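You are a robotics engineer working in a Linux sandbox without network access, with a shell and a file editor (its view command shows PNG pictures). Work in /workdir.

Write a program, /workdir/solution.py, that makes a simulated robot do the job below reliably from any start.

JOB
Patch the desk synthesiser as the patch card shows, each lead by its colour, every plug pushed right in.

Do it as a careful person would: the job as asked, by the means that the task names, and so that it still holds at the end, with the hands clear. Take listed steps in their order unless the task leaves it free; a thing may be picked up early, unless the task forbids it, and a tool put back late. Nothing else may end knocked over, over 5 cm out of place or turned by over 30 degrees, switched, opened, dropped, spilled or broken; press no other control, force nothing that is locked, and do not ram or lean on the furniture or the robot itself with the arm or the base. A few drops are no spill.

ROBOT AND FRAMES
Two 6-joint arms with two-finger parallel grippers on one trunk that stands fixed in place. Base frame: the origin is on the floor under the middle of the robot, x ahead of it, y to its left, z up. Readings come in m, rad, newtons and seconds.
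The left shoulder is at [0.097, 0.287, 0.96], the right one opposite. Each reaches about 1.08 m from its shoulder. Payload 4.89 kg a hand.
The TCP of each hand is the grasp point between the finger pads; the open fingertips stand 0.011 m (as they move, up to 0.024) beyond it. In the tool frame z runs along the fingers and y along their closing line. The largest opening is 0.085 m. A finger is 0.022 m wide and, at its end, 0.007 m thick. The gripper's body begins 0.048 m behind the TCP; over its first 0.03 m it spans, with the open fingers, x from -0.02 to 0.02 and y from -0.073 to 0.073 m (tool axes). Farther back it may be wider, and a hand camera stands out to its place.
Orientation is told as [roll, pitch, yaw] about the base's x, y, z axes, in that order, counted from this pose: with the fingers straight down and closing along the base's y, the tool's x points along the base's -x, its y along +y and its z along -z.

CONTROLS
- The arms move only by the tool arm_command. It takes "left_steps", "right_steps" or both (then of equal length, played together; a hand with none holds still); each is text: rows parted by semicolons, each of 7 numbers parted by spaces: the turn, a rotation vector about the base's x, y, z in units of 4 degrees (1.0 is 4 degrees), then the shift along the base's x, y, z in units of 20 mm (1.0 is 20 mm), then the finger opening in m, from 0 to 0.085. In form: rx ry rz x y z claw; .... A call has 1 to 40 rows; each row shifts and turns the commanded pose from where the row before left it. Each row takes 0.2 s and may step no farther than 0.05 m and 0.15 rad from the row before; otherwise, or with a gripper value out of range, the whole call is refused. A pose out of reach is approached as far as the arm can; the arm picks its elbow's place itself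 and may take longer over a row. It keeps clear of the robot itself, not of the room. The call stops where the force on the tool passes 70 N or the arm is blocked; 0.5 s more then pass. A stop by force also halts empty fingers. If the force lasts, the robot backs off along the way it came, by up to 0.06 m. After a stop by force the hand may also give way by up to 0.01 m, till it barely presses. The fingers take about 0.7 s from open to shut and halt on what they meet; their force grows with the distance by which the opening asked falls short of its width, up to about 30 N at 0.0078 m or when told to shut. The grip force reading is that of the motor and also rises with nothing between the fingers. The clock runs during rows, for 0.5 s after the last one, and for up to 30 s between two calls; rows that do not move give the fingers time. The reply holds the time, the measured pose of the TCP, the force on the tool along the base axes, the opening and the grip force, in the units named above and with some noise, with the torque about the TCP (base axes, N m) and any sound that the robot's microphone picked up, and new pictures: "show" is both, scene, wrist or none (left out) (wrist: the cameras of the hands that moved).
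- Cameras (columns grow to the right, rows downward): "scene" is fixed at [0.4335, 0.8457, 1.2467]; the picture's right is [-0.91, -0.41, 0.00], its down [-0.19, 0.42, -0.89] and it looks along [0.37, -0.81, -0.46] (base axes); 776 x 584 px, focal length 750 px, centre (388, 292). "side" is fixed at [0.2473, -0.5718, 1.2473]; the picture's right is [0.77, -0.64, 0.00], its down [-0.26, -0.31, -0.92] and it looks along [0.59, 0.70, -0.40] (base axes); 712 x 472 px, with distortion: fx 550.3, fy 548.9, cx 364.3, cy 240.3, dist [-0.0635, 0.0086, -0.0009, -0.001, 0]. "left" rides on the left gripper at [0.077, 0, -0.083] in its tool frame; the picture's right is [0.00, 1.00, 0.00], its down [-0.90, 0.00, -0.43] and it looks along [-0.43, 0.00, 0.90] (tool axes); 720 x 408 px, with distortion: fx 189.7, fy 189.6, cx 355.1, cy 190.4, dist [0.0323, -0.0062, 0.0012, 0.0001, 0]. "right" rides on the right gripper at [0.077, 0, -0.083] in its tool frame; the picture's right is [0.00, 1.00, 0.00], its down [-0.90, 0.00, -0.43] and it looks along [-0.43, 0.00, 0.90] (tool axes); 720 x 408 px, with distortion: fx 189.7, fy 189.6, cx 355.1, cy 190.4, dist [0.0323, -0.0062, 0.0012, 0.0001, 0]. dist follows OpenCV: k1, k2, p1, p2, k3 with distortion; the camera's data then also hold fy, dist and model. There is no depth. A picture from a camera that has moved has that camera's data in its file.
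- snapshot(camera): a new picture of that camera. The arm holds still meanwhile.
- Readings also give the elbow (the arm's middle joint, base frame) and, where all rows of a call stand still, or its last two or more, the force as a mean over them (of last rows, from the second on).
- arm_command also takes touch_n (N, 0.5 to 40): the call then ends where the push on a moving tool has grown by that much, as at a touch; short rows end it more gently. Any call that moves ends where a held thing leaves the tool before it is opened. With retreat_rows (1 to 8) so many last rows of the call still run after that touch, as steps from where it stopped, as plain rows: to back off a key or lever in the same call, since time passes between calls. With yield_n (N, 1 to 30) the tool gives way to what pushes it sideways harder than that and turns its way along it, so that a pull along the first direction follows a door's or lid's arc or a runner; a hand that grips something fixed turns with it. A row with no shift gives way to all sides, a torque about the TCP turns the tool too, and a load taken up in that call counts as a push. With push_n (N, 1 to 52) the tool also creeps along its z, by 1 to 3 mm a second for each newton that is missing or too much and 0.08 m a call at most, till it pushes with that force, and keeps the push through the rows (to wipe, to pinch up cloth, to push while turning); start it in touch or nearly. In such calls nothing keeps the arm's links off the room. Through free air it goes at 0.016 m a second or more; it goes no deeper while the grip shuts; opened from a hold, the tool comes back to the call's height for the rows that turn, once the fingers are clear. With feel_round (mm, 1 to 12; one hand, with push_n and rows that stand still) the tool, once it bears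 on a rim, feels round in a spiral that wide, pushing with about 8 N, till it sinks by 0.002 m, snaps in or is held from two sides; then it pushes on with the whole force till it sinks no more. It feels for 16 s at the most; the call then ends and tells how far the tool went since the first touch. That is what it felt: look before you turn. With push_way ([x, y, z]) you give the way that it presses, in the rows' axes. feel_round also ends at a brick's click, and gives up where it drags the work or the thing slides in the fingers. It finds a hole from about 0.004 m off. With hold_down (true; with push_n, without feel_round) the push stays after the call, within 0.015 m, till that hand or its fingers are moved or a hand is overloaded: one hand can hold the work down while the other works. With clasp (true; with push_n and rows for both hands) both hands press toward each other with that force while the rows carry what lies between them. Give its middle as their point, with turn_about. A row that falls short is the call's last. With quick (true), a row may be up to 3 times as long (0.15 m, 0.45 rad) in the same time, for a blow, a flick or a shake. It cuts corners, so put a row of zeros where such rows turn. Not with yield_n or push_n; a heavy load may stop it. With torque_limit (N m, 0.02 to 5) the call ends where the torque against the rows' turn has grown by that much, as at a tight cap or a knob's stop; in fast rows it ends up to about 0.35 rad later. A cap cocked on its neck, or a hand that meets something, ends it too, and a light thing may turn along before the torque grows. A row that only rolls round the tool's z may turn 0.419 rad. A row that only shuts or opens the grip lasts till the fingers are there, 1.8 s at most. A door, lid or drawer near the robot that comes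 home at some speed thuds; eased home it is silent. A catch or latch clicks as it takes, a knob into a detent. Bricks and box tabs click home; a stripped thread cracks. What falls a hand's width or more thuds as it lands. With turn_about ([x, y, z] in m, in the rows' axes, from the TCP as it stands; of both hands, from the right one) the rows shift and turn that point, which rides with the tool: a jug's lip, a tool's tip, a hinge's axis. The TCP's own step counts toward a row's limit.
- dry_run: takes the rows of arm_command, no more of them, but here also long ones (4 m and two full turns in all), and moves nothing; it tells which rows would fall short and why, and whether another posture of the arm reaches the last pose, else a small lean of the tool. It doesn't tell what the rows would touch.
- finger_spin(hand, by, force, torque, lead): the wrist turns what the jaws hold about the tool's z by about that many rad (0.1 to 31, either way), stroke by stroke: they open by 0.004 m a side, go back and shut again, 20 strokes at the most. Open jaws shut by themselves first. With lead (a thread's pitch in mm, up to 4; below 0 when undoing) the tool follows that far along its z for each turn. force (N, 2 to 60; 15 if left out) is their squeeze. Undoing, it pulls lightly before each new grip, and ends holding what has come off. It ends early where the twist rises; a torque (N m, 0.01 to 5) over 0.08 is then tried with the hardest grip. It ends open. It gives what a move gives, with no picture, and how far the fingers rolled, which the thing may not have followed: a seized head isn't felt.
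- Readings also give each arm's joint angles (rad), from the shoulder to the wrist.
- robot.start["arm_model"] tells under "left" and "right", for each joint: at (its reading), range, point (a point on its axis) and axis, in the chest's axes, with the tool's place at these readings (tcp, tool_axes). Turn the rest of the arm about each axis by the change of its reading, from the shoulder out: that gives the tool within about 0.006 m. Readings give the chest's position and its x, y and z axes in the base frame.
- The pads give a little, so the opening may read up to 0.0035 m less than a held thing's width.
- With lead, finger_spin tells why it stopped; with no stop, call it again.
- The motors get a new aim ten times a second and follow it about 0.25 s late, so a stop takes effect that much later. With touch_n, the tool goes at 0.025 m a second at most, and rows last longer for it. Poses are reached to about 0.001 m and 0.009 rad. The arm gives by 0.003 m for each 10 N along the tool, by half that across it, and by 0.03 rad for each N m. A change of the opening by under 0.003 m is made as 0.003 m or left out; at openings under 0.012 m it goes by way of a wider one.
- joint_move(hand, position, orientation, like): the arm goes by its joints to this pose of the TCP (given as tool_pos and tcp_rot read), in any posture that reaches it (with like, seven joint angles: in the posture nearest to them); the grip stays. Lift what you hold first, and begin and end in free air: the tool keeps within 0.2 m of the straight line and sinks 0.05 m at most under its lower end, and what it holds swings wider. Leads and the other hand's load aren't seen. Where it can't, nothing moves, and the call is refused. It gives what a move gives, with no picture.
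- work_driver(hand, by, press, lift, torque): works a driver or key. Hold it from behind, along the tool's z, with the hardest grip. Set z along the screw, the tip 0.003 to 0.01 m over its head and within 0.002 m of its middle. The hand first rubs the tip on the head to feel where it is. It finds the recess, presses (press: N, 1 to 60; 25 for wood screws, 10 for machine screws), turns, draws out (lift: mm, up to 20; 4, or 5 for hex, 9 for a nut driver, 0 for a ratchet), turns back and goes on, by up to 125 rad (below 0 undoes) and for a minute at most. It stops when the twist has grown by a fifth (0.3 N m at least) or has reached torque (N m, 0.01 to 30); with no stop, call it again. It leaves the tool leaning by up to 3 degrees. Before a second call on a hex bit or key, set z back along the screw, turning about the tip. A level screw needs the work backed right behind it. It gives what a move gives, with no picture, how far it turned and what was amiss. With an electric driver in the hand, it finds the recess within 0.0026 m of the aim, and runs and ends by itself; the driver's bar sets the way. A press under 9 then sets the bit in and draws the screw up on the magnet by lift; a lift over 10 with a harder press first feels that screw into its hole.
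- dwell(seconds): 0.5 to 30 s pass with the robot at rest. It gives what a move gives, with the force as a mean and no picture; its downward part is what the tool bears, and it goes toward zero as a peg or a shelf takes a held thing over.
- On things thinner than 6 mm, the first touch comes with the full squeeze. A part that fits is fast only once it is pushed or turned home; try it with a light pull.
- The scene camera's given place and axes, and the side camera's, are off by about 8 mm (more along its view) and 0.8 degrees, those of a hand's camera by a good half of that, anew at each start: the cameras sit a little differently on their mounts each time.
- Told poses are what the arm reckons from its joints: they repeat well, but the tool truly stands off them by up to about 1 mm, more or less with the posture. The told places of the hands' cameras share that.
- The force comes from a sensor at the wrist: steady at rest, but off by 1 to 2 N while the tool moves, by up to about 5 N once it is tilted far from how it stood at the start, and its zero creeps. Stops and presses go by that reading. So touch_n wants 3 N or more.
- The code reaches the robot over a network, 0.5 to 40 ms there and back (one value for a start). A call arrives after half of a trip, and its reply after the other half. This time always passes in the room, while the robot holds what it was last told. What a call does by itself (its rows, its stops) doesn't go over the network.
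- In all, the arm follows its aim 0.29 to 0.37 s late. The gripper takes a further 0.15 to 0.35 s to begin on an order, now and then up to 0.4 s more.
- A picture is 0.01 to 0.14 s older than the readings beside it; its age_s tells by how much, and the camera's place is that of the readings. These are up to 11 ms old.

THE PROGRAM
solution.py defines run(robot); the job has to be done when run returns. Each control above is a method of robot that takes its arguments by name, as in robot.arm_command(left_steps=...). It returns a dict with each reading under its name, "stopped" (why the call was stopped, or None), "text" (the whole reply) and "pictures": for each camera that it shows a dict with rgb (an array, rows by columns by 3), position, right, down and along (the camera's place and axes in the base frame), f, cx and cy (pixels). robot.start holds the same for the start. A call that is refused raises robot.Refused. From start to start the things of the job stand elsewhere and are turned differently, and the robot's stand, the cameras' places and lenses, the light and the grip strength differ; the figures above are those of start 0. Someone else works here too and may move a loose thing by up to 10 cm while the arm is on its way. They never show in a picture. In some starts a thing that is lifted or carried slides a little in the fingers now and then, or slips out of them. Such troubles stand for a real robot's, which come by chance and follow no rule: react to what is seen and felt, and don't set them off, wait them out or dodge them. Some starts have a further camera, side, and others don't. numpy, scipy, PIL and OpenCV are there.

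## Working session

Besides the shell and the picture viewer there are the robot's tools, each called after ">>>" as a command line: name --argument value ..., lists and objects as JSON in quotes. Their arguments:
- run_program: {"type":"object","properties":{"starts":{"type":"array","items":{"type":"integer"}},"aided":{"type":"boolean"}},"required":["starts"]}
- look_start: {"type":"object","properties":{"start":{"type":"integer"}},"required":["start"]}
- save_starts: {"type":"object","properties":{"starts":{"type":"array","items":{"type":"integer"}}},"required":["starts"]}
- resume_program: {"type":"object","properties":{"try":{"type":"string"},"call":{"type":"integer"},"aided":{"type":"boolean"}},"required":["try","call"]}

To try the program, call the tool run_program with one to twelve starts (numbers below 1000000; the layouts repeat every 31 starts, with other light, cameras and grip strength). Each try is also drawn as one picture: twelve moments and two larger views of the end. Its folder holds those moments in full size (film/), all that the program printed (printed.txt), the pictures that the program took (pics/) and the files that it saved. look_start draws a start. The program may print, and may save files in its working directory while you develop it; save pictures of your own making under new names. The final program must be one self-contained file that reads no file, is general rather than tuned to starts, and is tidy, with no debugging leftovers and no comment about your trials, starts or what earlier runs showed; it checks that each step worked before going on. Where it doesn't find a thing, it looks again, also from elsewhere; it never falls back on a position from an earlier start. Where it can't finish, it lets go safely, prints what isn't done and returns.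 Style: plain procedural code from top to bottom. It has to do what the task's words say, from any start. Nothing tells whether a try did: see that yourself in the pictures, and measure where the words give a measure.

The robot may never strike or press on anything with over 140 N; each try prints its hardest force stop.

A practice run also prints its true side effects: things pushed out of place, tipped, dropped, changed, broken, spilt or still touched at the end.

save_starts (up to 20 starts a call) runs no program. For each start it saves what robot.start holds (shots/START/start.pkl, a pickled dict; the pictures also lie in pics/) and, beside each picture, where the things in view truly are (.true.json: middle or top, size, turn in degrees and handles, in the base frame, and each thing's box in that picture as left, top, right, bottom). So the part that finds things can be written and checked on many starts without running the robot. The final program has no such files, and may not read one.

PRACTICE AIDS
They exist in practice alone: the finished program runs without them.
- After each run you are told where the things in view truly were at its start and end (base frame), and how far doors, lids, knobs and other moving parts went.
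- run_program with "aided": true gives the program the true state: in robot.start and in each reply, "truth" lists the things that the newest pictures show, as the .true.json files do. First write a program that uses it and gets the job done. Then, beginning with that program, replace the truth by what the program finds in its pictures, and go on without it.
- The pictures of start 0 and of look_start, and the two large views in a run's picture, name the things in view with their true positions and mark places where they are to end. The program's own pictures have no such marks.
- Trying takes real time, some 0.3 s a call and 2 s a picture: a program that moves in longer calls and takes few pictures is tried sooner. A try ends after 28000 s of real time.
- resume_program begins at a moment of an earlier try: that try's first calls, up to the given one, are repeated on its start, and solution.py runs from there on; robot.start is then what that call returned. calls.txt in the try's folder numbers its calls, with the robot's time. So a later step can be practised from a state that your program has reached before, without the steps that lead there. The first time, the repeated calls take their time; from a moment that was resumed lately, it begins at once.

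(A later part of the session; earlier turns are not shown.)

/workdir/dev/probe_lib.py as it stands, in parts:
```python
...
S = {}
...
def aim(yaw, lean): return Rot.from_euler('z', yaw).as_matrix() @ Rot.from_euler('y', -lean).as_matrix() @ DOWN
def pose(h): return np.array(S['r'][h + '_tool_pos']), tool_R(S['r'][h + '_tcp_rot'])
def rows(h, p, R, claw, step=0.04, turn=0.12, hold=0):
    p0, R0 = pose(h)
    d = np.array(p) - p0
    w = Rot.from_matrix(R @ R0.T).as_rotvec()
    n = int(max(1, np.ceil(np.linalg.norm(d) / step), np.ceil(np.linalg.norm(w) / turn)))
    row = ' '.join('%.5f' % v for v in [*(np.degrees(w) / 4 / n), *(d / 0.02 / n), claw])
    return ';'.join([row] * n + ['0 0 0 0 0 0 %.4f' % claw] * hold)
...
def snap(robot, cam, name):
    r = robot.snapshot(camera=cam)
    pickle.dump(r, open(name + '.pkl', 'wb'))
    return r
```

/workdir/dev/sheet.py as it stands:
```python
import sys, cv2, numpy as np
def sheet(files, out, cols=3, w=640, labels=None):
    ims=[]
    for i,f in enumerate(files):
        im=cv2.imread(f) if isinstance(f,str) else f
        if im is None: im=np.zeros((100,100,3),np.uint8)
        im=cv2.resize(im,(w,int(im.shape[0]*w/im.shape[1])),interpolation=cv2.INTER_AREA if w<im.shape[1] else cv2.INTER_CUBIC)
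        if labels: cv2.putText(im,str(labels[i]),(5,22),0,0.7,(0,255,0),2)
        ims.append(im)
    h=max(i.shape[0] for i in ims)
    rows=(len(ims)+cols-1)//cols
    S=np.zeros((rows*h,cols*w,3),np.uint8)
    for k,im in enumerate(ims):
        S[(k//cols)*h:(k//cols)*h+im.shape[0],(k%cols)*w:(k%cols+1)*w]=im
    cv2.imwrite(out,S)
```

>>> run_program --starts '[0]' --aided true

```text
start 0: the program ran to its end; ended at 20 s after 20 calls; force stops 0; side effects: sy blue lead a is still touched; picture: runs/005_start0/film.png
truly, at the start (base frame, m): yellow patch lead middle [0.757, 0.377, 0.747]; yellow patch plug middle [0.888, 0.388, 0.75], turned -92.0 degrees; yellow patch plug middle [0.887, 0.356, 0.75], turned -92.0 degrees; green patch lead middle [0.761, -0.264, 0.747]; green patch plug middle [0.892, -0.267, 0.75], turned -98.0 degrees; green patch plug middle [0.888, -0.298, 0.75], turned -98.0 degrees; red patch lead middle [0.76, 0.439, 0.747]; red patch plug middle [0.89, 0.45, 0.75], turned -92.0 degrees; red patch plug middle [0.889, 0.418, 0.75], turned -92.0 degrees; blue patch lead middle [0.755, 0.315, 0.747]; blue patch plug middle [0.885, 0.325, 0.75], turned -92.0 degrees; blue patch plug middle [0.884, 0.295, 0.75], turned -92.0 degrees; white patch lead middle [0.773, -0.181, 0.747]; white patch plug middle [0.904, -0.184, 0.75], turned -98.0 degrees; white patch plug middle [0.9, -0.215, 0.75], turned -98.0 degrees; left lead tray middle [0.783, 0.376, 0.745], turned -92.0 degrees
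truly, at the end (base frame, m): yellow patch lead middle [0.757, 0.378, 0.747]; yellow patch plug middle [0.888, 0.388, 0.751], turned -92.0 degrees; yellow patch plug middle [0.887, 0.356, 0.75], turned -92.0 degrees; green patch lead middle [0.761, -0.264, 0.747]; green patch plug middle [0.892, -0.267, 0.75], turned -98.0 degrees; green patch plug middle [0.888, -0.298, 0.75], turned -98.0 degrees; red patch lead middle [0.76, 0.439, 0.747]; red patch plug middle [0.89, 0.45, 0.75], turned -92.0 degrees; red patch plug middle [0.889, 0.418, 0.75], turned -92.0 degrees; blue patch lead middle [0.711, 0.245, 0.761]; blue patch plug middle [0.77, 0.125, 0.781], turned -83.0 degrees; blue patch plug middle [0.864, 0.288, 0.75], turned 88.0 degrees; white patch lead middle [0.773, -0.181, 0.747]; white patch plug middle [0.904, -0.184, 0.75], turned -98.0 degrees; white patch plug middle [0.9, -0.215, 0.75], turned -98.0 degrees; desk synthesiser middle [0.874, 0.083, 0.799], turned -83.0 degrees
left t 2.2 real 1.7 err [-0.3 -0.4  0.3] [-0.11  0.12 -0.03] F [-0.3, -0.5, 0.3] w 0.0305 0.1 None [-0.098, 0.67, 0.0, 1.279, 2.155, 1.543, -0.129]
left t 4.1 real 1.5 err [ 0.1  0.4 -0.3] [ 0.11 -0.18  0.02] F [-0.5, -0.2, 0.2] w 0.0245 0.1 None [-0.054, 0.89, 0.0, 1.248, 2.351, 1.553, -0.087]
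left t 5.5 real 1.0 err [0.4 0.3 0.2] [ 0.11 -0.18  0.02] F [-0.1, -0.3, 0.1] w 0.0245 0.0 None [-0.054, 0.923, 0.0, 1.255, 2.391, 1.553, -0.086]
left t 8.2 real 2.9 err [0.5 0.1 5.7] [ 0.    0.11 -0.01] F [0.3, -0.6, 1.6] w 0.0245 0.1 stopped in row 11 (left hand): the force on the tool changed by as much as was asked; the commanded pose now lies on the row's line, as far along as the tool got [-0.054, 0.934, 0.0, 1.251, 2.391, 1.552, -0.087]
[0.8761 0.3253 0.7707]
left t 9.5 real 1.6 err [-0.2  0.1  0.2] [ 0.    0.11 -0.01] F [-0.3, -0.4, 0.2] w 0.0245 0.1 None [-0.054, 0.932, 0.0, 1.251, 2.391, 1.552, -0.087]
left t 11.5 real 2.9 err [0. 0. 0.] [ 0.    0.11 -0.01] F [0.0, -0.2, 0.3] w 0.0107 30.0 None [-0.054, 0.932, 0.0, 1.251, 2.391, 1.552, -0.087]
    [0.885, 0.325, 0.75] -92.0 90 [0.745, 0.756]
    [0.884, 0.295, 0.75] -92.0 90 [0.745, 0.756]
left t 12.9 real 3.7 err [0.3 0.  0.1] [-0.   -0.06 -0.01] F [-0.3, -0.1, -0.3] w 0.0107 29.7 None [-0.054, 0.876, 0.0, 1.241, 2.328, 1.552, -0.087]
    [0.886, 0.325, 0.791] -92.0 90 [0.785, 0.796]
    [0.884, 0.294, 0.75] -92.0 90 [0.745, 0.756]
left t 15.3 real 9.0 err [-0.8 -0.4 -0.7] [-0.   -0.06 -0.01] F [0.2, -0.5, -0.1] w 0.0107 29.5 None [-0.04, 0.613, 0.0, 1.728, 2.552, 1.555, -0.073]
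    [0.749, 0.309, 0.798] -92.0 90 [0.792, 0.804]
    [0.877, 0.296, 0.751] -100.0 90 [0.744, 0.757]
left t 18.3 real 11.3 err [0.3 0.1 0.1] [-0.12  0.04 -0.07] F [-0.3, 0.2, 0.1] w 0.0107 29.7 None [0.255, 0.747, 0.0, 1.522, 2.466, 1.644, 0.361]
left t 19.4 real 3.7 err [-0.  -0.2  0.2] [-0.12  0.04 -0.07] F [-0.7, -0.2, 0.2] w 0.0107 30.1 None [0.246, 0.78, 0.0, 1.459, 2.436, 1.642, 0.351]
    [0.77, 0.125, 0.781] -83.0 90 [0.775, 0.787]
    [0.864, 0.288, 0.75] 88.0 90 [0.744, 0.757]
    [0.77, 0.125, 0.781] -83.0 90 [0.775, 0.787]
    [0.864, 0.288, 0.75] 88.0 90 [0.744, 0.757]
    [0.77, 0.125, 0.781] -83.0 90 [0.775, 0.787]
    [0.864, 0.288, 0.75] 88.0 90 [0.744, 0.757]
```

```bash
cd /workdir; R=$(ls -d runs/* | tail -1); cat $R/printed.txt | cut -c1-150; cd dev; python3 -c "
import pickle
from sheet import *
L=lambda n,c: pickle.load(open(f'../$R/{n}.pkl','rb'))['pictures'][c]['rgb'][:,:,::-1].copy()
C=lambda n: L(n,'left')[150:290,255:455]
sheet([C('p2'),C('p3'),C('p4'),C('p5'),L('s1','scene')[200:584,:550],L('s2','scene')[200:584,:550]],'../view/a.png',cols=3,w=600)
"
```

```text
left t 2.2 real 1.7 err [-0.3 -0.4  0.3] [-0.11  0.12 -0.03] F [-0.3, -0.5, 0.3] w 0.0305 0.1 None [-0.098, 0.67, 0.0, 1.279, 2.155, 1.543, -0.129]
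left t 4.1 real 1.5 err [ 0.1  0.4 -0.3] [ 0.11 -0.18  0.02] F [-0.5, -0.2, 0.2] w 0.0245 0.1 None [-0.054, 0.89, 0.0, 1.248, 2.351, 1.553, -0.087]
left t 5.5 real 1.0 err [0.4 0.3 0.2] [ 0.11 -0.18  0.02] F [-0.1, -0.3, 0.1] w 0.0245 0.0 None [-0.054, 0.923, 0.0, 1.255, 2.391, 1.553, -0.086]
left t 8.2 real 2.9 err [0.5 0.1 5.7] [ 0.    0.11 -0.01] F [0.3, -0.6, 1.6] w 0.0245 0.1 stopped in row 11 (left hand): the force on the tool changed
[0.8761 0.3253 0.7707]
left t 9.5 real 1.6 err [-0.2  0.1  0.2] [ 0.    0.11 -0.01] F [-0.3, -0.4, 0.2] w 0.0245 0.1 None [-0.054, 0.932, 0.0, 1.251, 2.391, 1.552, -0.087]
left t 11.5 real 2.9 err [0. 0. 0.] [ 0.    0.11 -0.01] F [0.0, -0.2, 0.3] w 0.0107 30.0 None [-0.054, 0.932, 0.0, 1.251, 2.391, 1.552, -0.087]
    [0.885, 0.325, 0.75] -92.0 90 [0.745, 0.756]
    [0.884, 0.295, 0.75] -92.0 90 [0.745, 0.756]
left t 12.9 real 3.7 err [0.3 0.  0.1] [-0.   -0.06 -0.01] F [-0.3, -0.1, -0.3] w 0.0107 29.7 None [-0.054, 0.876, 0.0, 1.241, 2.328, 1.552, -0.087]
    [0.886, 0.325, 0.791] -92.0 90 [0.785, 0.796]
    [0.884, 0.294, 0.75] -92.0 90 [0.745, 0.756]
left t 15.3 real 9.0 err [-0.8 -0.4 -0.7] [-0.   -0.06 -0.01] F [0.2, -0.5, -0.1] w 0.0107 29.5 None [-0.04, 0.613, 0.0, 1.728, 2.552, 1.555, -0.073]
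    [0.749, 0.309, 0.798] -92.0 90 [0.792, 0.804]
    [0.877, 0.296, 0.751] -100.0 90 [0.744, 0.757]
left t 18.3 real 11.3 err [0.3 0.1 0.1] [-0.12  0.04 -0.07] F [-0.3, 0.2, 0.1] w 0.0107 29.7 None [0.255, 0.747, 0.0, 1.522, 2.466, 1.644, 0.361]
left t 19.4 real 3.7 err [-0.  -0.2  0.2] [-0.12  0.04 -0.07] F [-0.7, -0.2, 0.2] w 0.0107 30.1 None [0.246, 0.78, 0.0, 1.459, 2.436, 1.642, 0.351]
    [0.77, 0.125, 0.781] -83.0 90 [0.775, 0.787]
    [0.864, 0.288, 0.75] 88.0 90 [0.744, 0.757]
    [0.77, 0.125, 0.781] -83.0 90 [0.775, 0.787]
    [0.864, 0.288, 0.75] 88.0 90 [0.744, 0.757]
    [0.77, 0.125, 0.781] -83.0 90 [0.775, 0.787]
    [0.864, 0.288, 0.75] 88.0 90 [0.744, 0.757]
```

View /workdir/view/a.png

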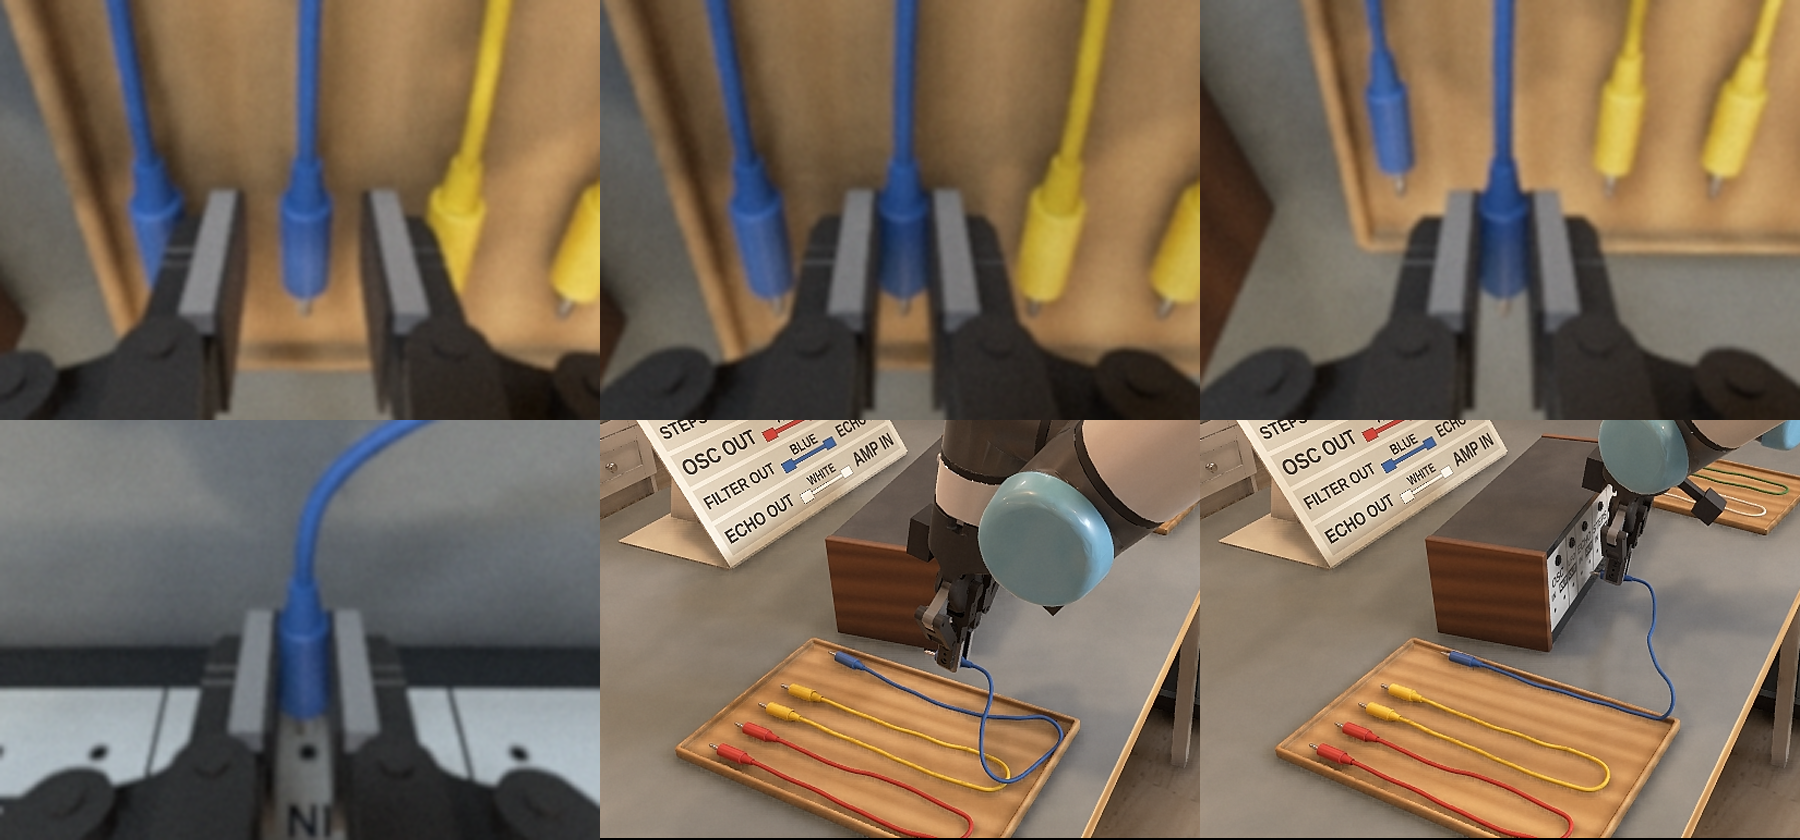

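```bash
cd /workdir; cat dev/probe_lib.py > solution.py; cat >> solution.py <<'E'

def run(robot):
    S['r'] = robot.dwell(seconds=0.5)
    h = 'left'
    a = np.radians(6.52); n = np.array([np.cos(a), np.sin(a), 0]); u = np.array([np.sin(a), -np.cos(a), 0]); Z = np.array([0, 0, 1.0])
    B = np.array([n, u, Z])
    J = np.array([0.81093, 0.0753, 0.7816]) + (3 - 5) * 0.027 * u
    R = aim(a, 0.21)
    def step(d, claw=0.0, hold=2, **k):
        d = B.T @ np.array(d) / 1000 / 0.02
        r = robot.arm_command(left_steps=';'.join(['0 0 0 %.5f %.5f %.5f %.4f' % (*d, claw)] + ['0 0 0 0 0 0 %.4f' % claw] * hold), **k)
        S['r'] = r
        p, R1 = pose(h)
        print('pos', np.round(B @ (p + 0.021 * R1[:, 2] - J) * 1000, 1), 'F', np.round(B @ r['left_force'], 1), 'T', np.round(B @ r['left_torque'], 2), 'rot', np.round(np.degrees(B @ Rot.from_matrix(R1 @ R.T).as_rotvec()), 1), r['left_grip_width'], r['stopped'], [l for l in r['text'].split('\n') if 'sound' in l or 'hear' in l or 'click' in l])
        return r
    step([5, 0, 0])
    snap(robot, h, 'p0')
    for i in range(16):
        r = step([1.5, 0, 0])
        if B[0] @ r['left_force'] < -35: break
    r = snap(robot, h, 'p1')
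    print([t for t in r['truth'] if 'blue patch plug' in t['name'] or 'synth' in t['name']])
    for i in range(16):
        r = step([-1.5, 0, 0])
    r = snap(robot, h, 'p2')
E
```

```text
(no output)
```

>>> resume_program --try "runs/005_start0" --call 20 --aided true

```text
start 0: the program ran to its end; ended at 64 s after 37 calls; force stops 0; side effects: sy blue lead a is still touched; picture: runs/006_start0/film.png
truly, at the start (base frame, m): yellow patch lead middle [0.757, 0.377, 0.747]; yellow patch plug middle [0.888, 0.388, 0.75], turned -92.0 degrees; yellow patch plug middle [0.887, 0.356, 0.75], turned -92.0 degrees; green patch lead middle [0.761, -0.264, 0.747]; green patch plug middle [0.892, -0.267, 0.75], turned -98.0 degrees; green patch plug middle [0.888, -0.298, 0.75], turned -98.0 degrees; red patch lead middle [0.76, 0.439, 0.747]; red patch plug middle [0.89, 0.45, 0.75], turned -92.0 degrees; red patch plug middle [0.889, 0.418, 0.75], turned -92.0 degrees; blue patch lead middle [0.755, 0.315, 0.747]; blue patch plug middle [0.885, 0.325, 0.75], turned -92.0 degrees; blue patch plug middle [0.884, 0.295, 0.75], turned -92.0 degrees; white patch lead middle [0.773, -0.181, 0.747]; white patch plug middle [0.904, -0.184, 0.75], turned -98.0 degrees; white patch plug middle [0.9, -0.215, 0.75], turned -98.0 degrees; left lead tray middle [0.783, 0.376, 0.745], turned -92.0 degrees
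truly, at the end (base frame, m): yellow patch lead middle [0.757, 0.378, 0.747]; yellow patch plug middle [0.888, 0.388, 0.751], turned -92.0 degrees; yellow patch plug middle [0.887, 0.356, 0.75], turned -92.0 degrees; green patch lead middle [0.761, -0.264, 0.747]; green patch plug middle [0.892, -0.267, 0.75], turned -98.0 degrees; green patch plug middle [0.888, -0.298, 0.75], turned -98.0 degrees; red patch lead middle [0.76, 0.439, 0.747]; red patch plug middle [0.89, 0.45, 0.75], turned -92.0 degrees; red patch plug middle [0.889, 0.418, 0.75], turned -92.0 degrees; blue patch lead middle [0.713, 0.245, 0.762]; blue patch plug middle [0.776, 0.125, 0.781], turned -83.0 degrees; blue patch plug middle [0.864, 0.288, 0.75], turned 88.0 degrees; white patch lead middle [0.773, -0.181, 0.747]; white patch plug middle [0.904, -0.184, 0.75], turned -98.0 degrees; white patch plug middle [0.9, -0.215, 0.75], turned -98.0 degrees; desk synthesiser middle [0.874, 0.083, 0.799], turned -83.0 degrees
.16 -0.21  0.14] rot [ 0.4 -0.5  0.2] 0.0107 None []
pos [-19.8  -0.7  -0.5] F [-14.9  -3.    1.4] T [ 0.12 -0.21  0.14] rot [ 0.4 -0.5  0.2] 0.0107 None []
pos [-17.9  -1.   -0.6] F [-13.   -2.1   0.8] T [ 0.13 -0.24  0.11] rot [ 0.3 -0.5  0. ] 0.0107 None []
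pos [-16.2  -1.1  -0.6] F [-13.2  -2.7   0.9] T [ 0.17 -0.26  0.12] rot [ 0.4 -0.5  0.2] 0.0107 None ['heard: snap']
pos [-15.8  -1.1  -0.6] F [-16.7  -3.3   1.5] T [ 0.18 -0.24  0.1 ] rot [ 0.4 -0.5  0. ] 0.0107 None []
[{'name': 'blue patch plug', 'centre': [0.794, 0.129, 0.78], 'size': [0.011, 0.011, 0.05], 'yaw': -83.0, 'tilt': 90, 'foot_top_z': [0.774, 0.786]}, {'name': 'blue patch plug', 'centre': [0.864, 0.288, 0.75], 'size': [0.011, 0.011, 0.05], 'yaw': 88.0, 'tilt': 90, 'foot_top_z': [0.743, 0.758]}, {'name': 'desk synthesiser', 'centre': [0.874, 0.083, 0.799], 'size': [0.32, 0.134, 0.119], 'yaw': -83.0, 'tilt': 0, 'foot_top_z': [0.74, 0.859]}]
pos [-15.9  -1.1  -0.6] F [-13.8  -3.4   1.1] T [ 0.18 -0.22  0.12] rot [ 0.4 -0.5  0. ] 0.0107 None []
pos [-15.9  -1.1  -0.7] F [-6.7 -1.7  0. ] T [ 0.12 -0.12  0.08] rot [ 0.3 -0.1  0.1] 0.0107 None []
pos [-15.8  -1.1  -0.7] F [-3.8 -1.8 -0.4] T [ 0.14 -0.1   0.06] rot [ 0.3 -0.   0.1] 0.0107 None []
pos [-15.9  -1.1  -0.8] F [-0.9  0.2 -2.6] T [ 0.11 -0.04  0.04] rot [0.1 0.1 0. ] 0.0107 None []
pos [-15.9  -1.1  -0.7] F [ 4.6 -0.6 -3.5] T [0.09 0.01 0.05] rot [0.2 0.3 0.1] 0.0107 None []
pos [-15.9  -1.1  -0.6] F [ 7.3 -0.5 -3.9] T [0.14 0.09 0.06] rot [0.2 0.6 0.1] 0.0107 None []
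pos [-16.1  -1.1  -0.2] F [13.7  1.2 -4.4] T [0.09 0.27 0.01] rot [0.1 1.  0.1] 0.0107 None []
pos [-17.3  -0.9  -0.3] F [14.   0.6 -3.4] T [0.09 0.25 0.02] rot [0.1 1.  0.1] 0.0107 None []
pos [-18.8  -1.1  -0.3] F [14.4  0.6 -3.4] T [0.11 0.24 0.03] rot [0.1 1.1 0.1] 0.0107 None []
pos [-19.7  -0.8   0. ] F [15.5  0.7 -4. ] T [0.1  0.28 0.02] rot [0.1 1.1 0.1] 0.0107 None []
pos [-24.8  -1.    0.4] F [ 5.1  0.8 -1.5] T [0.1  0.03 0.01] rot [0.1 0.6 0.1] 0.0107 None []
pos [-28.   -0.5   0.6] F [ 0.8 -1.8  1.5] T [0.11 0.04 0.1 ] rot [0.2 0.5 0.2] 0.0107 None ['heard: pop']
pos [-29.9  -0.2   0.6] F [ 0.2  0.2 -0.1] T [ 0.08 -0.02  0.01] rot [ 0.1  0.3 -0. ] 0.0107 None []
pos [-31.4  -0.6   0.5] F [0.2 0.1 0.4] T [ 0.07 -0.04  0.01] rot [ 0.1  0.3 -0. ] 0.0107 None []
pos [-33.   -0.3   0.5] F [-0.   0.3  0. ] T [ 0.08 -0.    0.03] rot [ 0.1  0.3 -0. ] 0.0107 None []
pos [-34.6   0.3   0.2] F [ 0.2  0.4 -0.2] T [ 0.1  -0.01  0.02] rot [ 0.1  0.3 -0. ] 0.0107 None []
```

```bash
cd /workdir; R=$(ls -d runs/* | tail -1); head -17 $R/printed.txt | cut -c1-150; cd dev; python3 -c "
import pickle
from sheet import *
L=lambda n,c: pickle.load(open(f'../$R/{n}.pkl','rb'))['pictures'][c]['rgb'][:,:,::-1].copy()
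C=lambda n: np.clip(L(n,'left')[185:285,315:395]*1.6,0,255).astype(np.uint8)
sheet([C('p0'),C('p1'),C('p2')],'../view/a.png',cols=3,w=480)
"
```

```text
pos [-34.4  -0.4   0.3] F [-0.5  0.   0.1] T [0.03 0.06 0.01] rot [-0.1 -0.1 -0.1] 0.0107 None []
pos [-33.4   0.    0.1] F [-0.5  0.5  0.1] T [0.09 0.02 0.04] rot [-0.1 -0.1 -0.1] 0.0107 None []
pos [-31.5  -0.5   0.1] F [-0.4  0.4  0. ] T [0.09 0.08 0.02] rot [-0.1 -0.1 -0.1] 0.0107 None []
pos [-30.5   0.3  -0. ] F [-0.1  0.2  0.2] T [ 0.07 -0.01  0.03] rot [-0.1 -0.1 -0.1] 0.0107 None []
pos [-28.9  -0.5  -0.1] F [-1.6 -0.1 -0.3] T [0.08 0.02 0.04] rot [-0.1 -0.1 -0.1] 0.0107 None []
pos [-27.2  -0.7  -0.8] F [-2.3 -2.  -1.7] T [ 0.06 -0.04  0.09] rot [ 0.3 -0.1  0.2] 0.0107 None []
pos [-26.4  -0.9  -0.8] F [-3.4 -1.6 -1.3] T [ 0.1  -0.07  0.1 ] rot [ 0.3 -0.1  0.1] 0.0107 None []
pos [-25.5  -0.8  -0.6] F [-4.9 -1.3 -0.7] T [ 0.08 -0.08  0.07] rot [ 0.2 -0.1  0.1] 0.0107 None []
pos [-23.5  -0.9  -0.7] F [-4.9 -0.8 -0.9] T [ 0.14 -0.07  0.1 ] rot [ 0.2 -0.1  0.1] 0.0107 None []
pos [-22.6  -0.8  -0.6] F [-5.7 -1.3 -0.6] T [ 0.09 -0.1   0.1 ] rot [ 0.3 -0.1  0.1] 0.0107 None []
pos [-21.8  -0.8  -0.6] F [-7.8 -1.  -0.4] T [ 0.12 -0.19  0.1 ] rot [ 0.2 -0.2 -0. ] 0.0107 None []
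pos [-20.8  -1.   -0.8] F [-11.   -2.7   0.4] T [ 0.14 -0.22  0.14] rot [ 0.4 -0.3  0.2] 0.0107 None []
pos [-20.4  -0.9  -0.7] F [-12.6  -3.    0.7] T [ 0.16 -0.21  0.14] rot [ 0.4 -0.5  0.2] 0.0107 None []
pos [-19.8  -0.7  -0.5] F [-14.9  -3.    1.4] T [ 0.12 -0.21  0.14] rot [ 0.4 -0.5  0.2] 0.0107 None []
pos [-17.9  -1.   -0.6] F [-13.   -2.1   0.8] T [ 0.13 -0.24  0.11] rot [ 0.3 -0.5  0. ] 0.0107 None []
pos [-16.2  -1.1  -0.6] F [-13.2  -2.7   0.9] T [ 0.17 -0.26  0.12] rot [ 0.4 -0.5  0.2] 0.0107 None ['heard: snap']
pos [-15.8  -1.1  -0.6] F [-16.7  -3.3   1.5] T [ 0.18 -0.24  0.1 ] rot [ 0.4 -0.5  0. ] 0.0107 None []
```

View /workdir/view/a.png

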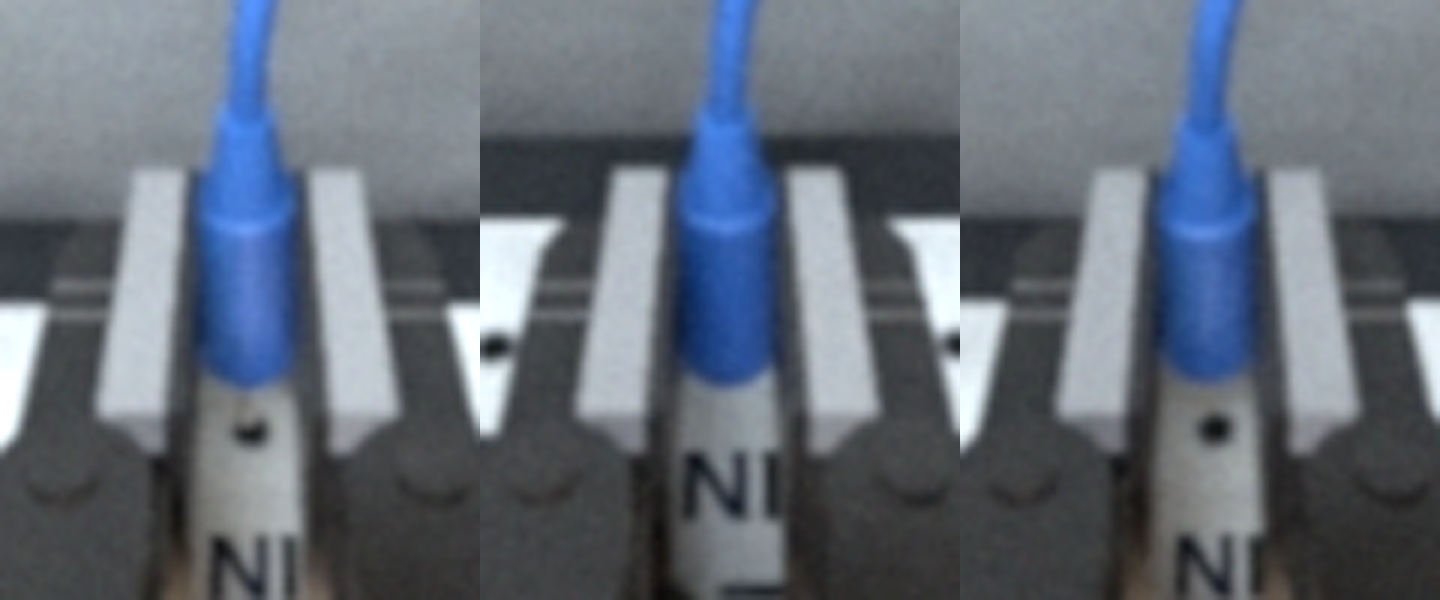

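```bash
cd /workdir; cat dev/probe_lib.py > solution.py; cat >> solution.py <<'E'

def run(robot):
    S['r'] = robot.dwell(seconds=0.5)
    h = 'left'
    a = np.radians(6.52); n = np.array([np.cos(a), np.sin(a), 0]); u = np.array([np.sin(a), -np.cos(a), 0]); Z = np.array([0, 0, 1.0])
    B = np.array([n, u, Z])
    J = np.array([0.81093, 0.0753, 0.7816]) + (3 - 5) * 0.027 * u - 0.001 * u - 0.0005 * Z
    R = aim(a, 0.21)
    def show(tag):
        r = S['r']; p, R1 = pose(h)
        print(tag, r['t'], 'pos', np.round(B @ (p + 0.021 * R1[:, 2] - J) * 1000, 1), 'F', np.round(B @ r['left_force'], 1), 'T', np.round(B @ r['left_torque'], 2), 'rot', np.round(np.degrees(B @ Rot.from_matrix(R1 @ R.T).as_rotvec()), 1), (r['stopped'] or '')[:30], [l for l in r['text'].split('\n') if 'hear' in l])
    def to(d, step=0.01, **k):
        S['r'] = robot.arm_command(left_steps=rows(h, J + B.T @ np.array(d) / 1000 - 0.021 * R[:, 2], R, 0.0, step), **k)
    for du, dz in [(1.5, 0), (-1.5, 0), (0, 1.5), (0, -1.5), (2.5, 0), (-2.5, 0), (0, 2.5), (0, -2.5)]:
        to([-33, du, dz]); show('pre')
        to([-23, du, dz], step=0.001, touch_n=6); show('   in')
        p, R1 = pose(h); q = B @ (p + 0.021 * R1[:, 2] - J) * 1000
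        to([-34, q[1], q[2]])
    to([-33, 2.5, 2.5]); show('pre')
    to([-23, 2.5, 2.5], step=0.001, touch_n=3); show('   in')
    S['r'] = robot.arm_command(left_steps=';'.join(['0 0 0 0 0 0 0'] * 5), push_n=20, push_way=list(n), feel_round=5)
    show('feel'); print(S['r']['text'].split('\n')[-3:], S['r']['stopped'])
    r = snap(robot, h, 'p1')
E
```

```text
(no output)
```

>>> resume_program --try "runs/005_start0" --call 20 --aided true

```text
start 0: the program ran to its end; ended at 63 s after 29 calls; force stops 0; side effects: sy blue lead a is still touched; picture: runs/007_start0/film.png
truly, at the start (base frame, m): yellow patch lead middle [0.757, 0.377, 0.747]; yellow patch plug middle [0.888, 0.388, 0.75], turned -92.0 degrees; yellow patch plug middle [0.887, 0.356, 0.75], turned -92.0 degrees; green patch lead middle [0.761, -0.264, 0.747]; green patch plug middle [0.892, -0.267, 0.75], turned -98.0 degrees; green patch plug middle [0.888, -0.298, 0.75], turned -98.0 degrees; red patch lead middle [0.76, 0.439, 0.747]; red patch plug middle [0.89, 0.45, 0.75], turned -92.0 degrees; red patch plug middle [0.889, 0.418, 0.75], turned -92.0 degrees; blue patch lead middle [0.755, 0.315, 0.747]; blue patch plug middle [0.885, 0.325, 0.75], turned -92.0 degrees; blue patch plug middle [0.884, 0.295, 0.75], turned -92.0 degrees; white patch lead middle [0.773, -0.181, 0.747]; white patch plug middle [0.904, -0.184, 0.75], turned -98.0 degrees; white patch plug middle [0.9, -0.215, 0.75], turned -98.0 degrees; left lead tray middle [0.783, 0.376, 0.745], turned -92.0 degrees
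truly, at the end (base frame, m): yellow patch lead middle [0.757, 0.378, 0.747]; yellow patch plug middle [0.888, 0.388, 0.751], turned -92.0 degrees; yellow patch plug middle [0.887, 0.356, 0.75], turned -92.0 degrees; green patch lead middle [0.761, -0.264, 0.747]; green patch plug middle [0.892, -0.267, 0.75], turned -98.0 degrees; green patch plug middle [0.888, -0.298, 0.75], turned -98.0 degrees; red patch lead middle [0.76, 0.439, 0.747]; red patch plug middle [0.89, 0.45, 0.75], turned -92.0 degrees; red patch plug middle [0.889, 0.418, 0.75], turned -92.0 degrees; blue patch lead middle [0.716, 0.244, 0.762]; blue patch plug middle [0.789, 0.128, 0.781], turned -83.0 degrees; blue patch plug middle [0.864, 0.288, 0.75], turned 88.0 degrees; white patch lead middle [0.773, -0.181, 0.747]; white patch plug middle [0.904, -0.184, 0.75], turned -98.0 degrees; white patch plug middle [0.9, -0.215, 0.75], turned -98.0 degrees; desk synthesiser middle [0.874, 0.084, 0.799], turned -83.0 degrees
pre 21.6 pos [-33.    1.3  -0.1] F [-0.2  0.6  0.1] T [0.11 0.02 0.04] rot [-0.   0.2 -0.1]  []
   in 24.4 pos [-25.3   0.3  -0.3] F [ 2.2 -0.6 -0.4] T [0.05 0.08 0.06] rot [ 0.4 -0.1  0.5] stopped in row 11 (left hand): []
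pre 26.2 pos [-33.1  -1.3   0.5] F [-0.3  0.5  0.2] T [0.1  0.02 0.03] rot [-0.1  0.2 -0.1]  []
   in 29.1 pos [-25.2   0.   -0.3] F [-5.5  1.9  0.5] T [ 0.02 -0.05 -0.06] rot [-0.3 -0.6 -0.3]  []
pre 31.0 pos [-33.1   0.3   0.9] F [0.1 0.2 0.3] T [ 0.07 -0.    0.02] rot [-0.   0.3 -0.2]  []
   in 33.9 pos [-24.6  -0.1   0.6] F [-4.4 -0.4 -1.5] T [ 0.07 -0.15  0.05] rot [-0.1 -0.6  0.3]  []
pre 35.7 pos [-33.1  -0.3  -1. ] F [ 0.  -0.1  0.6] T [ 0.   -0.03  0.02] rot [ 0.1 -0.1 -0.2]  []
   in 37.7 pos [-29.9   0.1  -1.1] F [-1.4  0.3 -0.1] T [ 0.12 -0.01  0.03] rot [ 0.1 -0.1  0.3] stopped in row 7 (left hand):  []
pre 39.6 pos [-33.7   3.1  -0.1] F [ 0.1  0.3 -0.2] T [ 0.08 -0.01  0.02] rot [ 0.1 -0.1 -0.2]  []
   in 41.6 pos [-29.8   2.5  -0.3] F [-0.8  0.6  0.3] T [ 0.11 -0.01  0.03] rot [-0.3 -0.1  0.1] stopped in row 8 (left hand):  []
pre 43.5 pos [-32.7  -2.4  -0.4] F [0.  0.5 0.3] T [ 0.11 -0.03  0.04] rot [ 0.2 -0.2  0. ]  []
   in 45.4 pos [-30.  -2.   0.] F [-1.5  0.9  0. ] T [0.13 0.03 0.03] rot [ 0.2 -0.2  0. ] stopped in row 7 (left hand):  []
pre 47.3 pos [-33.8  -0.1   2.1] F [-0.   0.2  0.3] T [ 0.06 -0.01  0.02] rot [ 0.2 -0.2  0. ]  []
   in 50.2 pos [-25.6   0.4   2.5] F [-0.   0.3 -0.3] T [0.08 0.05 0.03] rot [-0.2 -0.2  0. ] stopped in row 11 (left hand): []
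pre 52.0 pos [-32.5   0.7  -2.4] F [-0.1  0.2  0.3] T [ 0.04 -0.01  0.02] rot [0.  0.2 0.1]  []
   in 54.0 pos [-29.9   0.   -2.5] F [-0.9  0.5  0. ] T [0.1  0.03 0.03] rot [ 0.1 -0.2 -0.3] stopped in row 7 (left hand):  []
pre 55.8 pos [-33.5   3.    2.5] F [-0.4  0.2  0.2] T [0.08 0.04 0.02] rot [-0.4 -0.1  0.2]  []
   in 57.6 pos [-30.2   2.8   2.6] F [-0.9  0.2 -0.2] T [0.02 0.02 0.02] rot [-0.2  0.5  0.3] stopped in row 6 (left hand):  []
feel 63.1 pos [-19.7   0.1   0.5] F [-1.3 -0.6 -0.2] T [0.06 0.06 0.  ] rot [ 0.7 -3.4  1. ] stopped in row 5 (left hand):  []
['chest position: [-0.0001, -0.0001, 0.9599]', 'chest axes: [[1.0, 0.0, 0.0], [0.0, 1.0, 0.0], [0.0, 0.0, 1.0]]', 'stopped in row 5 (left hand): it sank and bears again, or is held from two sides; the commanded pose is now the measured one'] stopped in row 5 (left hand): it sank and bears again, or is held from two sides; the commanded pose is now the measured one
```

```bash
cd /workdir; R=$(ls -d runs/* | tail -1); head -8 $R/printed.txt | cut -c1-150
```

```text
pre 21.6 pos [-33.    1.3  -0.1] F [-0.2  0.6  0.1] T [0.11 0.02 0.04] rot [-0.   0.2 -0.1]  []
   in 24.4 pos [-25.3   0.3  -0.3] F [ 2.2 -0.6 -0.4] T [0.05 0.08 0.06] rot [ 0.4 -0.1  0.5] stopped in row 11 (left hand): []
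pre 26.2 pos [-33.1  -1.3   0.5] F [-0.3  0.5  0.2] T [0.1  0.02 0.03] rot [-0.1  0.2 -0.1]  []
   in 29.1 pos [-25.2   0.   -0.3] F [-5.5  1.9  0.5] T [ 0.02 -0.05 -0.06] rot [-0.3 -0.6 -0.3]  []
pre 31.0 pos [-33.1   0.3   0.9] F [0.1 0.2 0.3] T [ 0.07 -0.    0.02] rot [-0.   0.3 -0.2]  []
   in 33.9 pos [-24.6  -0.1   0.6] F [-4.4 -0.4 -1.5] T [ 0.07 -0.15  0.05] rot [-0.1 -0.6  0.3]  []
pre 35.7 pos [-33.1  -0.3  -1. ] F [ 0.  -0.1  0.6] T [ 0.   -0.03  0.02] rot [ 0.1 -0.1 -0.2]  []
   in 37.7 pos [-29.9   0.1  -1.1] F [-1.4  0.3 -0.1] T [ 0.12 -0.01  0.03] rot [ 0.1 -0.1  0.3] stopped in row 7 (left hand):  []
```

```bash
cd /workdir/dev; cat > p1_base.py <<'E'
"""Patch the desk synthesiser as its patch card shows."""
import cv2
import numpy as np
from PIL import Image, ImageDraw, ImageFont
from scipy import ndimage
from scipy.optimize import least_squares, linear_sum_assignment
from scipy.spatial.transform import Rotation

UP = np.array([0.0, 0.0, 1.0])
TOOL_DOWN = np.diag([-1.0, 1.0, -1.0])
HANDS = ('left', 'right')
SIDE = {'left': 1.0, 'right': -1.0}

# The synthesiser, measured from its middle jack: to the right, into the case, upward.
JACKS = ['OSC IN', 'OSC OUT', 'LFO OUT', 'ECHO IN', 'ECHO OUT', 'STEPS IN', 'STEPS OUT',
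         'AMP IN', 'AMP OUT', 'FILTER IN', 'FILTER OUT']
JACK_POINTS = np.array([[(i - 5) * 0.027, 0.0, 0.0] for i in range(len(JACKS))])
KNOB_POINTS = np.array([[(i - 5) * 0.027, -0.0005, 0.053] for i in (0.5, 2, 3.5, 5.5, 7.5, 9.5)])
PANEL_DOTS = np.vstack([JACK_POINTS, KNOB_POINTS])
JACK_HEIGHT = 0.041
CASE_LOW = np.array([-0.160, -0.003, -JACK_HEIGHT])
CASE_HIGH = np.array([0.160, 0.131, 0.078])
TABLE_GUESS = 0.74


# ---------------------------------------------------------------- geometry

def turn(axis, angle):
    return Rotation.from_euler(axis, angle).as_matrix()


def heading(yaw):
    return np.array([np.cos(yaw), np.sin(yaw), 0.0])


def wrap(angle):
    return (angle + np.pi) % (2 * np.pi) - np.pi


def aim(yaw, lean, roll=0.0):
    """Tool axes with the fingers pointing down, leaning ahead along the heading."""
    return turn('z', yaw) @ turn('x', roll) @ turn('y', -lean) @ TOOL_DOWN


def panel_axes(panel):
    """Columns: right, into the case, up. A panel is x, y, z of its middle jack and its yaw."""
    return turn('z', panel[3] - np.pi / 2)


def on_panel(panel, points):
    return panel[:3] + np.asarray(points) @ panel_axes(panel).T


def from_panel(panel, points):
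    return (np.asarray(points) - panel[:3]) @ panel_axes(panel)


# ---------------------------------------------------------------- cameras

def mounted(picture, mount):
    """The picture with its told pose corrected by the camera's mounting error."""
    u, _, vt = np.linalg.svd(np.array([picture['right'], picture['down'], picture['along']], float).T)
    axes = u @ vt
    return dict(picture, eye=np.asarray(picture['position']) + axes @ mount[:3],
                axes=axes @ Rotation.from_rotvec(mount[3:]).as_matrix())


def project(view, points):
    """Pixels of base-frame points; what lies outside the lens's field goes far off the picture."""
    local = (np.asarray(points) - view['eye']) @ view['axes']
    depth = np.maximum(local[..., 2], 1e-6)
    x, y = local[..., 0] / depth, local[..., 1] / depth
    k1, k2, p1, p2, k3 = view.get('dist', np.zeros(5))
    r2 = np.minimum(x * x + y * y, 5.5)
    gain = 1 + r2 * (k1 + r2 * (k2 + r2 * k3))
    xd = x * gain + 2 * p1 * x * y + p2 * (r2 + 2 * x * x)
    yd = y * gain + p1 * (r2 + 2 * y * y) + 2 * p2 * x * y
    pixels = np.stack([view['f'] * xd + view['cx'], view.get('fy', view['f']) * yd + view['cy']], -1)
    return np.where((r2 < 5.5)[..., None], pixels, -1000.0)


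def sample(image, pixels, outside=np.nan):
    """Values of a float image at pixels of any shape."""
    flat = np.asarray(pixels, np.float32).reshape(-1, 2)
    count = len(flat)
    flat = np.resize(flat, (-(-count // 1024), 1024, 2))
    values = cv2.remap(image, flat, None, cv2.INTER_LINEAR, borderMode=cv2.BORDER_CONSTANT,
                       borderValue=(outside,) * 4)
    return values.reshape((-1,) + image.shape[2:])[:count].reshape(pixels.shape[:-1] + image.shape[2:])


def grey(view):
    return view['rgb'].astype(np.float32).mean(axis=2)


# ---------------------------------------------------------------- the panel

def panel_pattern():
    """Spots of the front that are dark (-1) or bright (+1)."""
    across = JACK_POINTS[:, 0]
    dark = [(x, 0.053) for x in KNOB_POINTS[:, 0]] * 3 + [(x, -0.029) for x in across]
    dark += [(x, 0.017) for x, name in zip(across, JACKS) if name.endswith('OUT')]
    dark += [(side * 0.155, z) for side in (-1, 1) for z in (-0.01, 0.02, 0.05)]
    dark += [(x, 0.073) for x in across[::2]]
    bright = [(x, -0.012) for x in across] + [(x, 0.003) for x in across[:-1] + 0.008]
    bright += [(x + side * 0.014, 0.053) for x in np.delete(KNOB_POINTS[:, 0], 1) for side in (-1, 1)] * 2
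    points = np.array([(x, 0.0, z) for x, z in dark + bright])
    return points, np.r_[-np.ones(len(dark)), np.ones(len(bright))]


def search_panel(views, centre, spans, steps):
    """The best (panel, likeness) on a grid of x, y and yaw round the centre."""
    points, signs = panel_pattern()
    signs = (signs - signs.mean()) / np.linalg.norm(signs - signs.mean())
    offsets = [np.arange(-span, span + step / 2, step) for span, step in zip(spans, steps)]
    places = centre[:3] + np.stack(np.meshgrid(offsets[0], offsets[1], [0.0]), -1).reshape(-1, 3)
    images = [np.log(cv2.GaussianBlur(grey(view), (0, 0), 0.8) + 10) for view in views]
    best = (centre, -1.0)
    for yaw in centre[3] + offsets[2]:
        spots = places[:, None] + points @ turn('z', yaw - np.pi / 2).T
        likeness = 0.0
        for view, image in zip(views, images):
            values = sample(image, project(view, spots), float(image.mean()))
            values -= values.mean(axis=1, keepdims=True)
            likeness = likeness + values @ signs / (np.linalg.norm(values, axis=1) + 1.0) / len(views)
        if likeness.max() > best[1]:
            best = (np.r_[places[likeness.argmax()], yaw], likeness.max())
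    return best


def panel_dots(view, panel, reach):
    """(index, pixel) of the jacks and knobs seen as clean dark dots within reach of where they should be."""
    image = grey(view)
    found = []
    for index, dot in enumerate(PANEL_DOTS):
        radius = 0.0055 if index < len(JACKS) else 0.0105
        x, z = np.meshgrid(*[np.linspace(-radius, radius, 31)] * 2)
        patch = np.stack([x, 0 * x, z], -1)
        spread = np.hypot(x, z) / radius
        centre = dot.copy()
        for _ in range(5):
            values = sample(image, project(view, on_panel(panel, centre + patch)), 0.0)
            ring = values[(spread > 0.85) & (spread <= 1.0)]
            ground = max(np.median(ring), 1.0)
            weight = np.clip(0.85 - values / ground, 0, None) * (spread < 0.9) + 1e-9
            centre += (patch * weight[..., None]).sum(axis=(0, 1)) / weight.sum()
        clean = ring.std() < 0.09 * ground and ground > 40 and weight.max() > 0.1
        if clean and np.linalg.norm(centre - dot) < reach:
            found.append((index, project(view, on_panel(panel, centre))))
    return found


def calibrate(pictures, panel):
    """Fit the panel and both cameras' mounts to pictures, given as (hand, picture), from many sides."""
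    def mount(state, hand):
        return state[4:].reshape(2, 6)[HANDS.index(hand)]

    def misfit(state, dots):
        rows = [(project(mounted(picture, mount(state, hand)), on_panel(state[:4], PANEL_DOTS[[i for i, _ in seen]]))
                 - [pixel for _, pixel in seen]).ravel() for (hand, picture), seen in zip(pictures, dots) if seen]
        return np.concatenate(rows + [state[4:] * np.tile([40, 40, 40, 20, 20, 20], 2)])

    state = np.r_[panel, np.zeros(12)]
    for first in (True, False):
        dots = []
        for hand, picture in pictures:
            view = mounted(picture, mount(state, hand))
            dots.append(panel_dots(view, settle_panel(view, state[:4]) if first else state[:4], 0.004))
        fit = least_squares(misfit, state, args=(dots,), x_scale=1e-3, loss='soft_l1', f_scale=0.3)
        state = fit.x
    counts = {hand: sum(len(seen) for (h, _), seen in zip(pictures, dots) if h == hand) for hand in HANDS}
    good = min(counts.values()) >= 25 and np.median(np.abs(fit.fun)) < 0.3
    return state[:4], {hand: mount(state, hand) for hand in HANDS}, good


def settle_panel(view, panel):
    """The panel shifted by up to a centimetre to where this one view shows it."""
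    tries = [search_panel([view], panel + [0, 0, dz, 0], (0.010, 0.010, 0.03), (0.002, 0.002, 0.015))
             for dz in (-0.004, 0.0, 0.004)]
    return max(tries, key=lambda found: found[1])[0]
E
cat > survey_run.py <<'E'

import pickle
S = {}
def pose(h): return np.array(S['r'][h + '_tool_pos']), Rotation.from_euler('xyz', S['r'][h + '_tcp_rot']).as_matrix() @ TOOL_DOWN
def go(robot, targets, hold=2):
    D = {}
    n = 1
    for h, (p, R, claw) in targets.items():
        p0, R0 = pose(h)
        D[h] = (np.array(p) - p0, Rotation.from_matrix(R @ R0.T).as_rotvec(), claw)
        n = int(max(n, np.ceil(np.linalg.norm(D[h][0]) / 0.04), np.ceil(np.linalg.norm(D[h][1]) / 0.12)))
    k = {h + '_steps': ';'.join([' '.join('%.5f' % v for v in [*(np.degrees(w) / 4 / n), *(d / 0.02 / n), claw])] * n + ['0 0 0 0 0 0 %.4f' % claw] * hold) for h, (d, w, claw) in D.items()}
    S['r'] = robot.arm_command(**k)
    for h, (p, R, claw) in targets.items():
        e = np.linalg.norm(pose(h)[0] - p)
        if e > 0.003 or S['r']['stopped']: print('short', h, np.round(p, 3), round(e, 3), S['r']['stopped'])
LOG = []
def snap(robot, h, tag):
    r = robot.snapshot(camera=h)
    LOG.append(dict(tag=tag, hand=h, pic=r['pictures'][h], truth=r.get('truth'), read={k: v for k, v in S['r'].items() if k not in ('pictures', 'truth')}))
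    return r['pictures'][h]
def run(robot):
    S['r'] = robot.start
    park = {h: ((0.60, SIDE[h] * 0.30, 1.02), aim(-SIDE[h] * 0.3, 0.45), 0.085) for h in HANDS}
    go(robot, park)
    views = [mounted(snap(robot, h, 'park'), np.zeros(6)) for h in HANDS]
    panel, like = search_panel(views, np.array([0.84, 0.03, 0.781, 0]), (0.16, 0.18, 0.7), (0.008, 0.006, 0.05))
    print('coarse', panel.round(3), round(like, 2))
    pics = []
    for h in HANDS:
        s = SIDE[h]
        for q, yaw, lean, roll in [((-0.14, -0.13, 0.14), -0.5, 0.65, 0), ((-0.03, -0.12, 0.12), 0.3, 0.65, 0), ((-0.06, -0.06, 0.07), 0, 0.2, 0), ((-0.06, -0.13, 0.10), -0.1, 0.9, 0)]:
            go(robot, {h: (on_panel(panel, np.array(q) * [s, 1, 1]), aim(panel[3] + s * yaw, lean), 0.085)})
            pics.append((h, snap(robot, h, 'cal')))
        go(robot, {h: ((0.76, s * 0.15, 0.98), aim(-s * 0.25, 1.0), 0.085)})
        snap(robot, h, 'card')
        go(robot, {h: ((0.80, s * 0.30, 0.95), aim(0, 0.0), 0.024)})
        snap(robot, h, 'tray')
        go(robot, {h: park[h]})
    panel, mounts, good = calibrate(pics, panel)
    print('fine', panel.round(4), good, {h: (m * 1000).round(1) for h, m in mounts.items()})
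    print([t for l in LOG for t in l['truth'] or [] if 'synth' in t['name']][:1])
    pickle.dump(dict(log=LOG, panel=panel, mounts=mounts), open('survey.pkl', 'wb'))
E
cat p1_base.py survey_run.py > ../solution.py
python3 - <<'E'
from p1_base import *
import pickle,time
for s in range(31):
    d=pickle.load(open(f'../shots/{s}/start.pkl','rb'))
    t=time.time()
    views=[mounted(d['pictures'][c],np.zeros(6)) for c in ('left','right')]
    if s<3: print(search_panel(views, np.array([0.84, 0.03, 0.781, 0]), (0.16, 0.18, 0.7), (0.008, 0.006, 0.05)), time.time()-t)
P=[('left',pickle.load(open(f'../runs/003_start0/p{k}.pkl','rb'))['pictures']['left']) for k in range(3,10)]
t=time.time();print(calibrate(P,np.array([0.815,0.078,0.781,0.1])),time.time()-t)
E
```

```text
(array([0.808, 0.078, 0.781, 0.1  ]), np.float64(0.4942885429262911)) 0.84726881980896
(array([ 0.84 , -0.018,  0.781, -0.25 ]), np.float64(0.40644092788536956)) 0.8346483707427979
(array([ 0.824, -0.048,  0.781,  0.15 ]), np.float64(0.43685734019812483)) 0.860595703125
(array([0.81109668, 0.07565737, 0.78173994, 0.11416242]), {'left': array([-0.00107585,  0.00078467,  0.00434077, -0.00937113, -0.0043022 ,
        0.00083197]), 'right': array([0., 0., 0., 0., 0., 0.])}, False) 0.6105668544769287
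```

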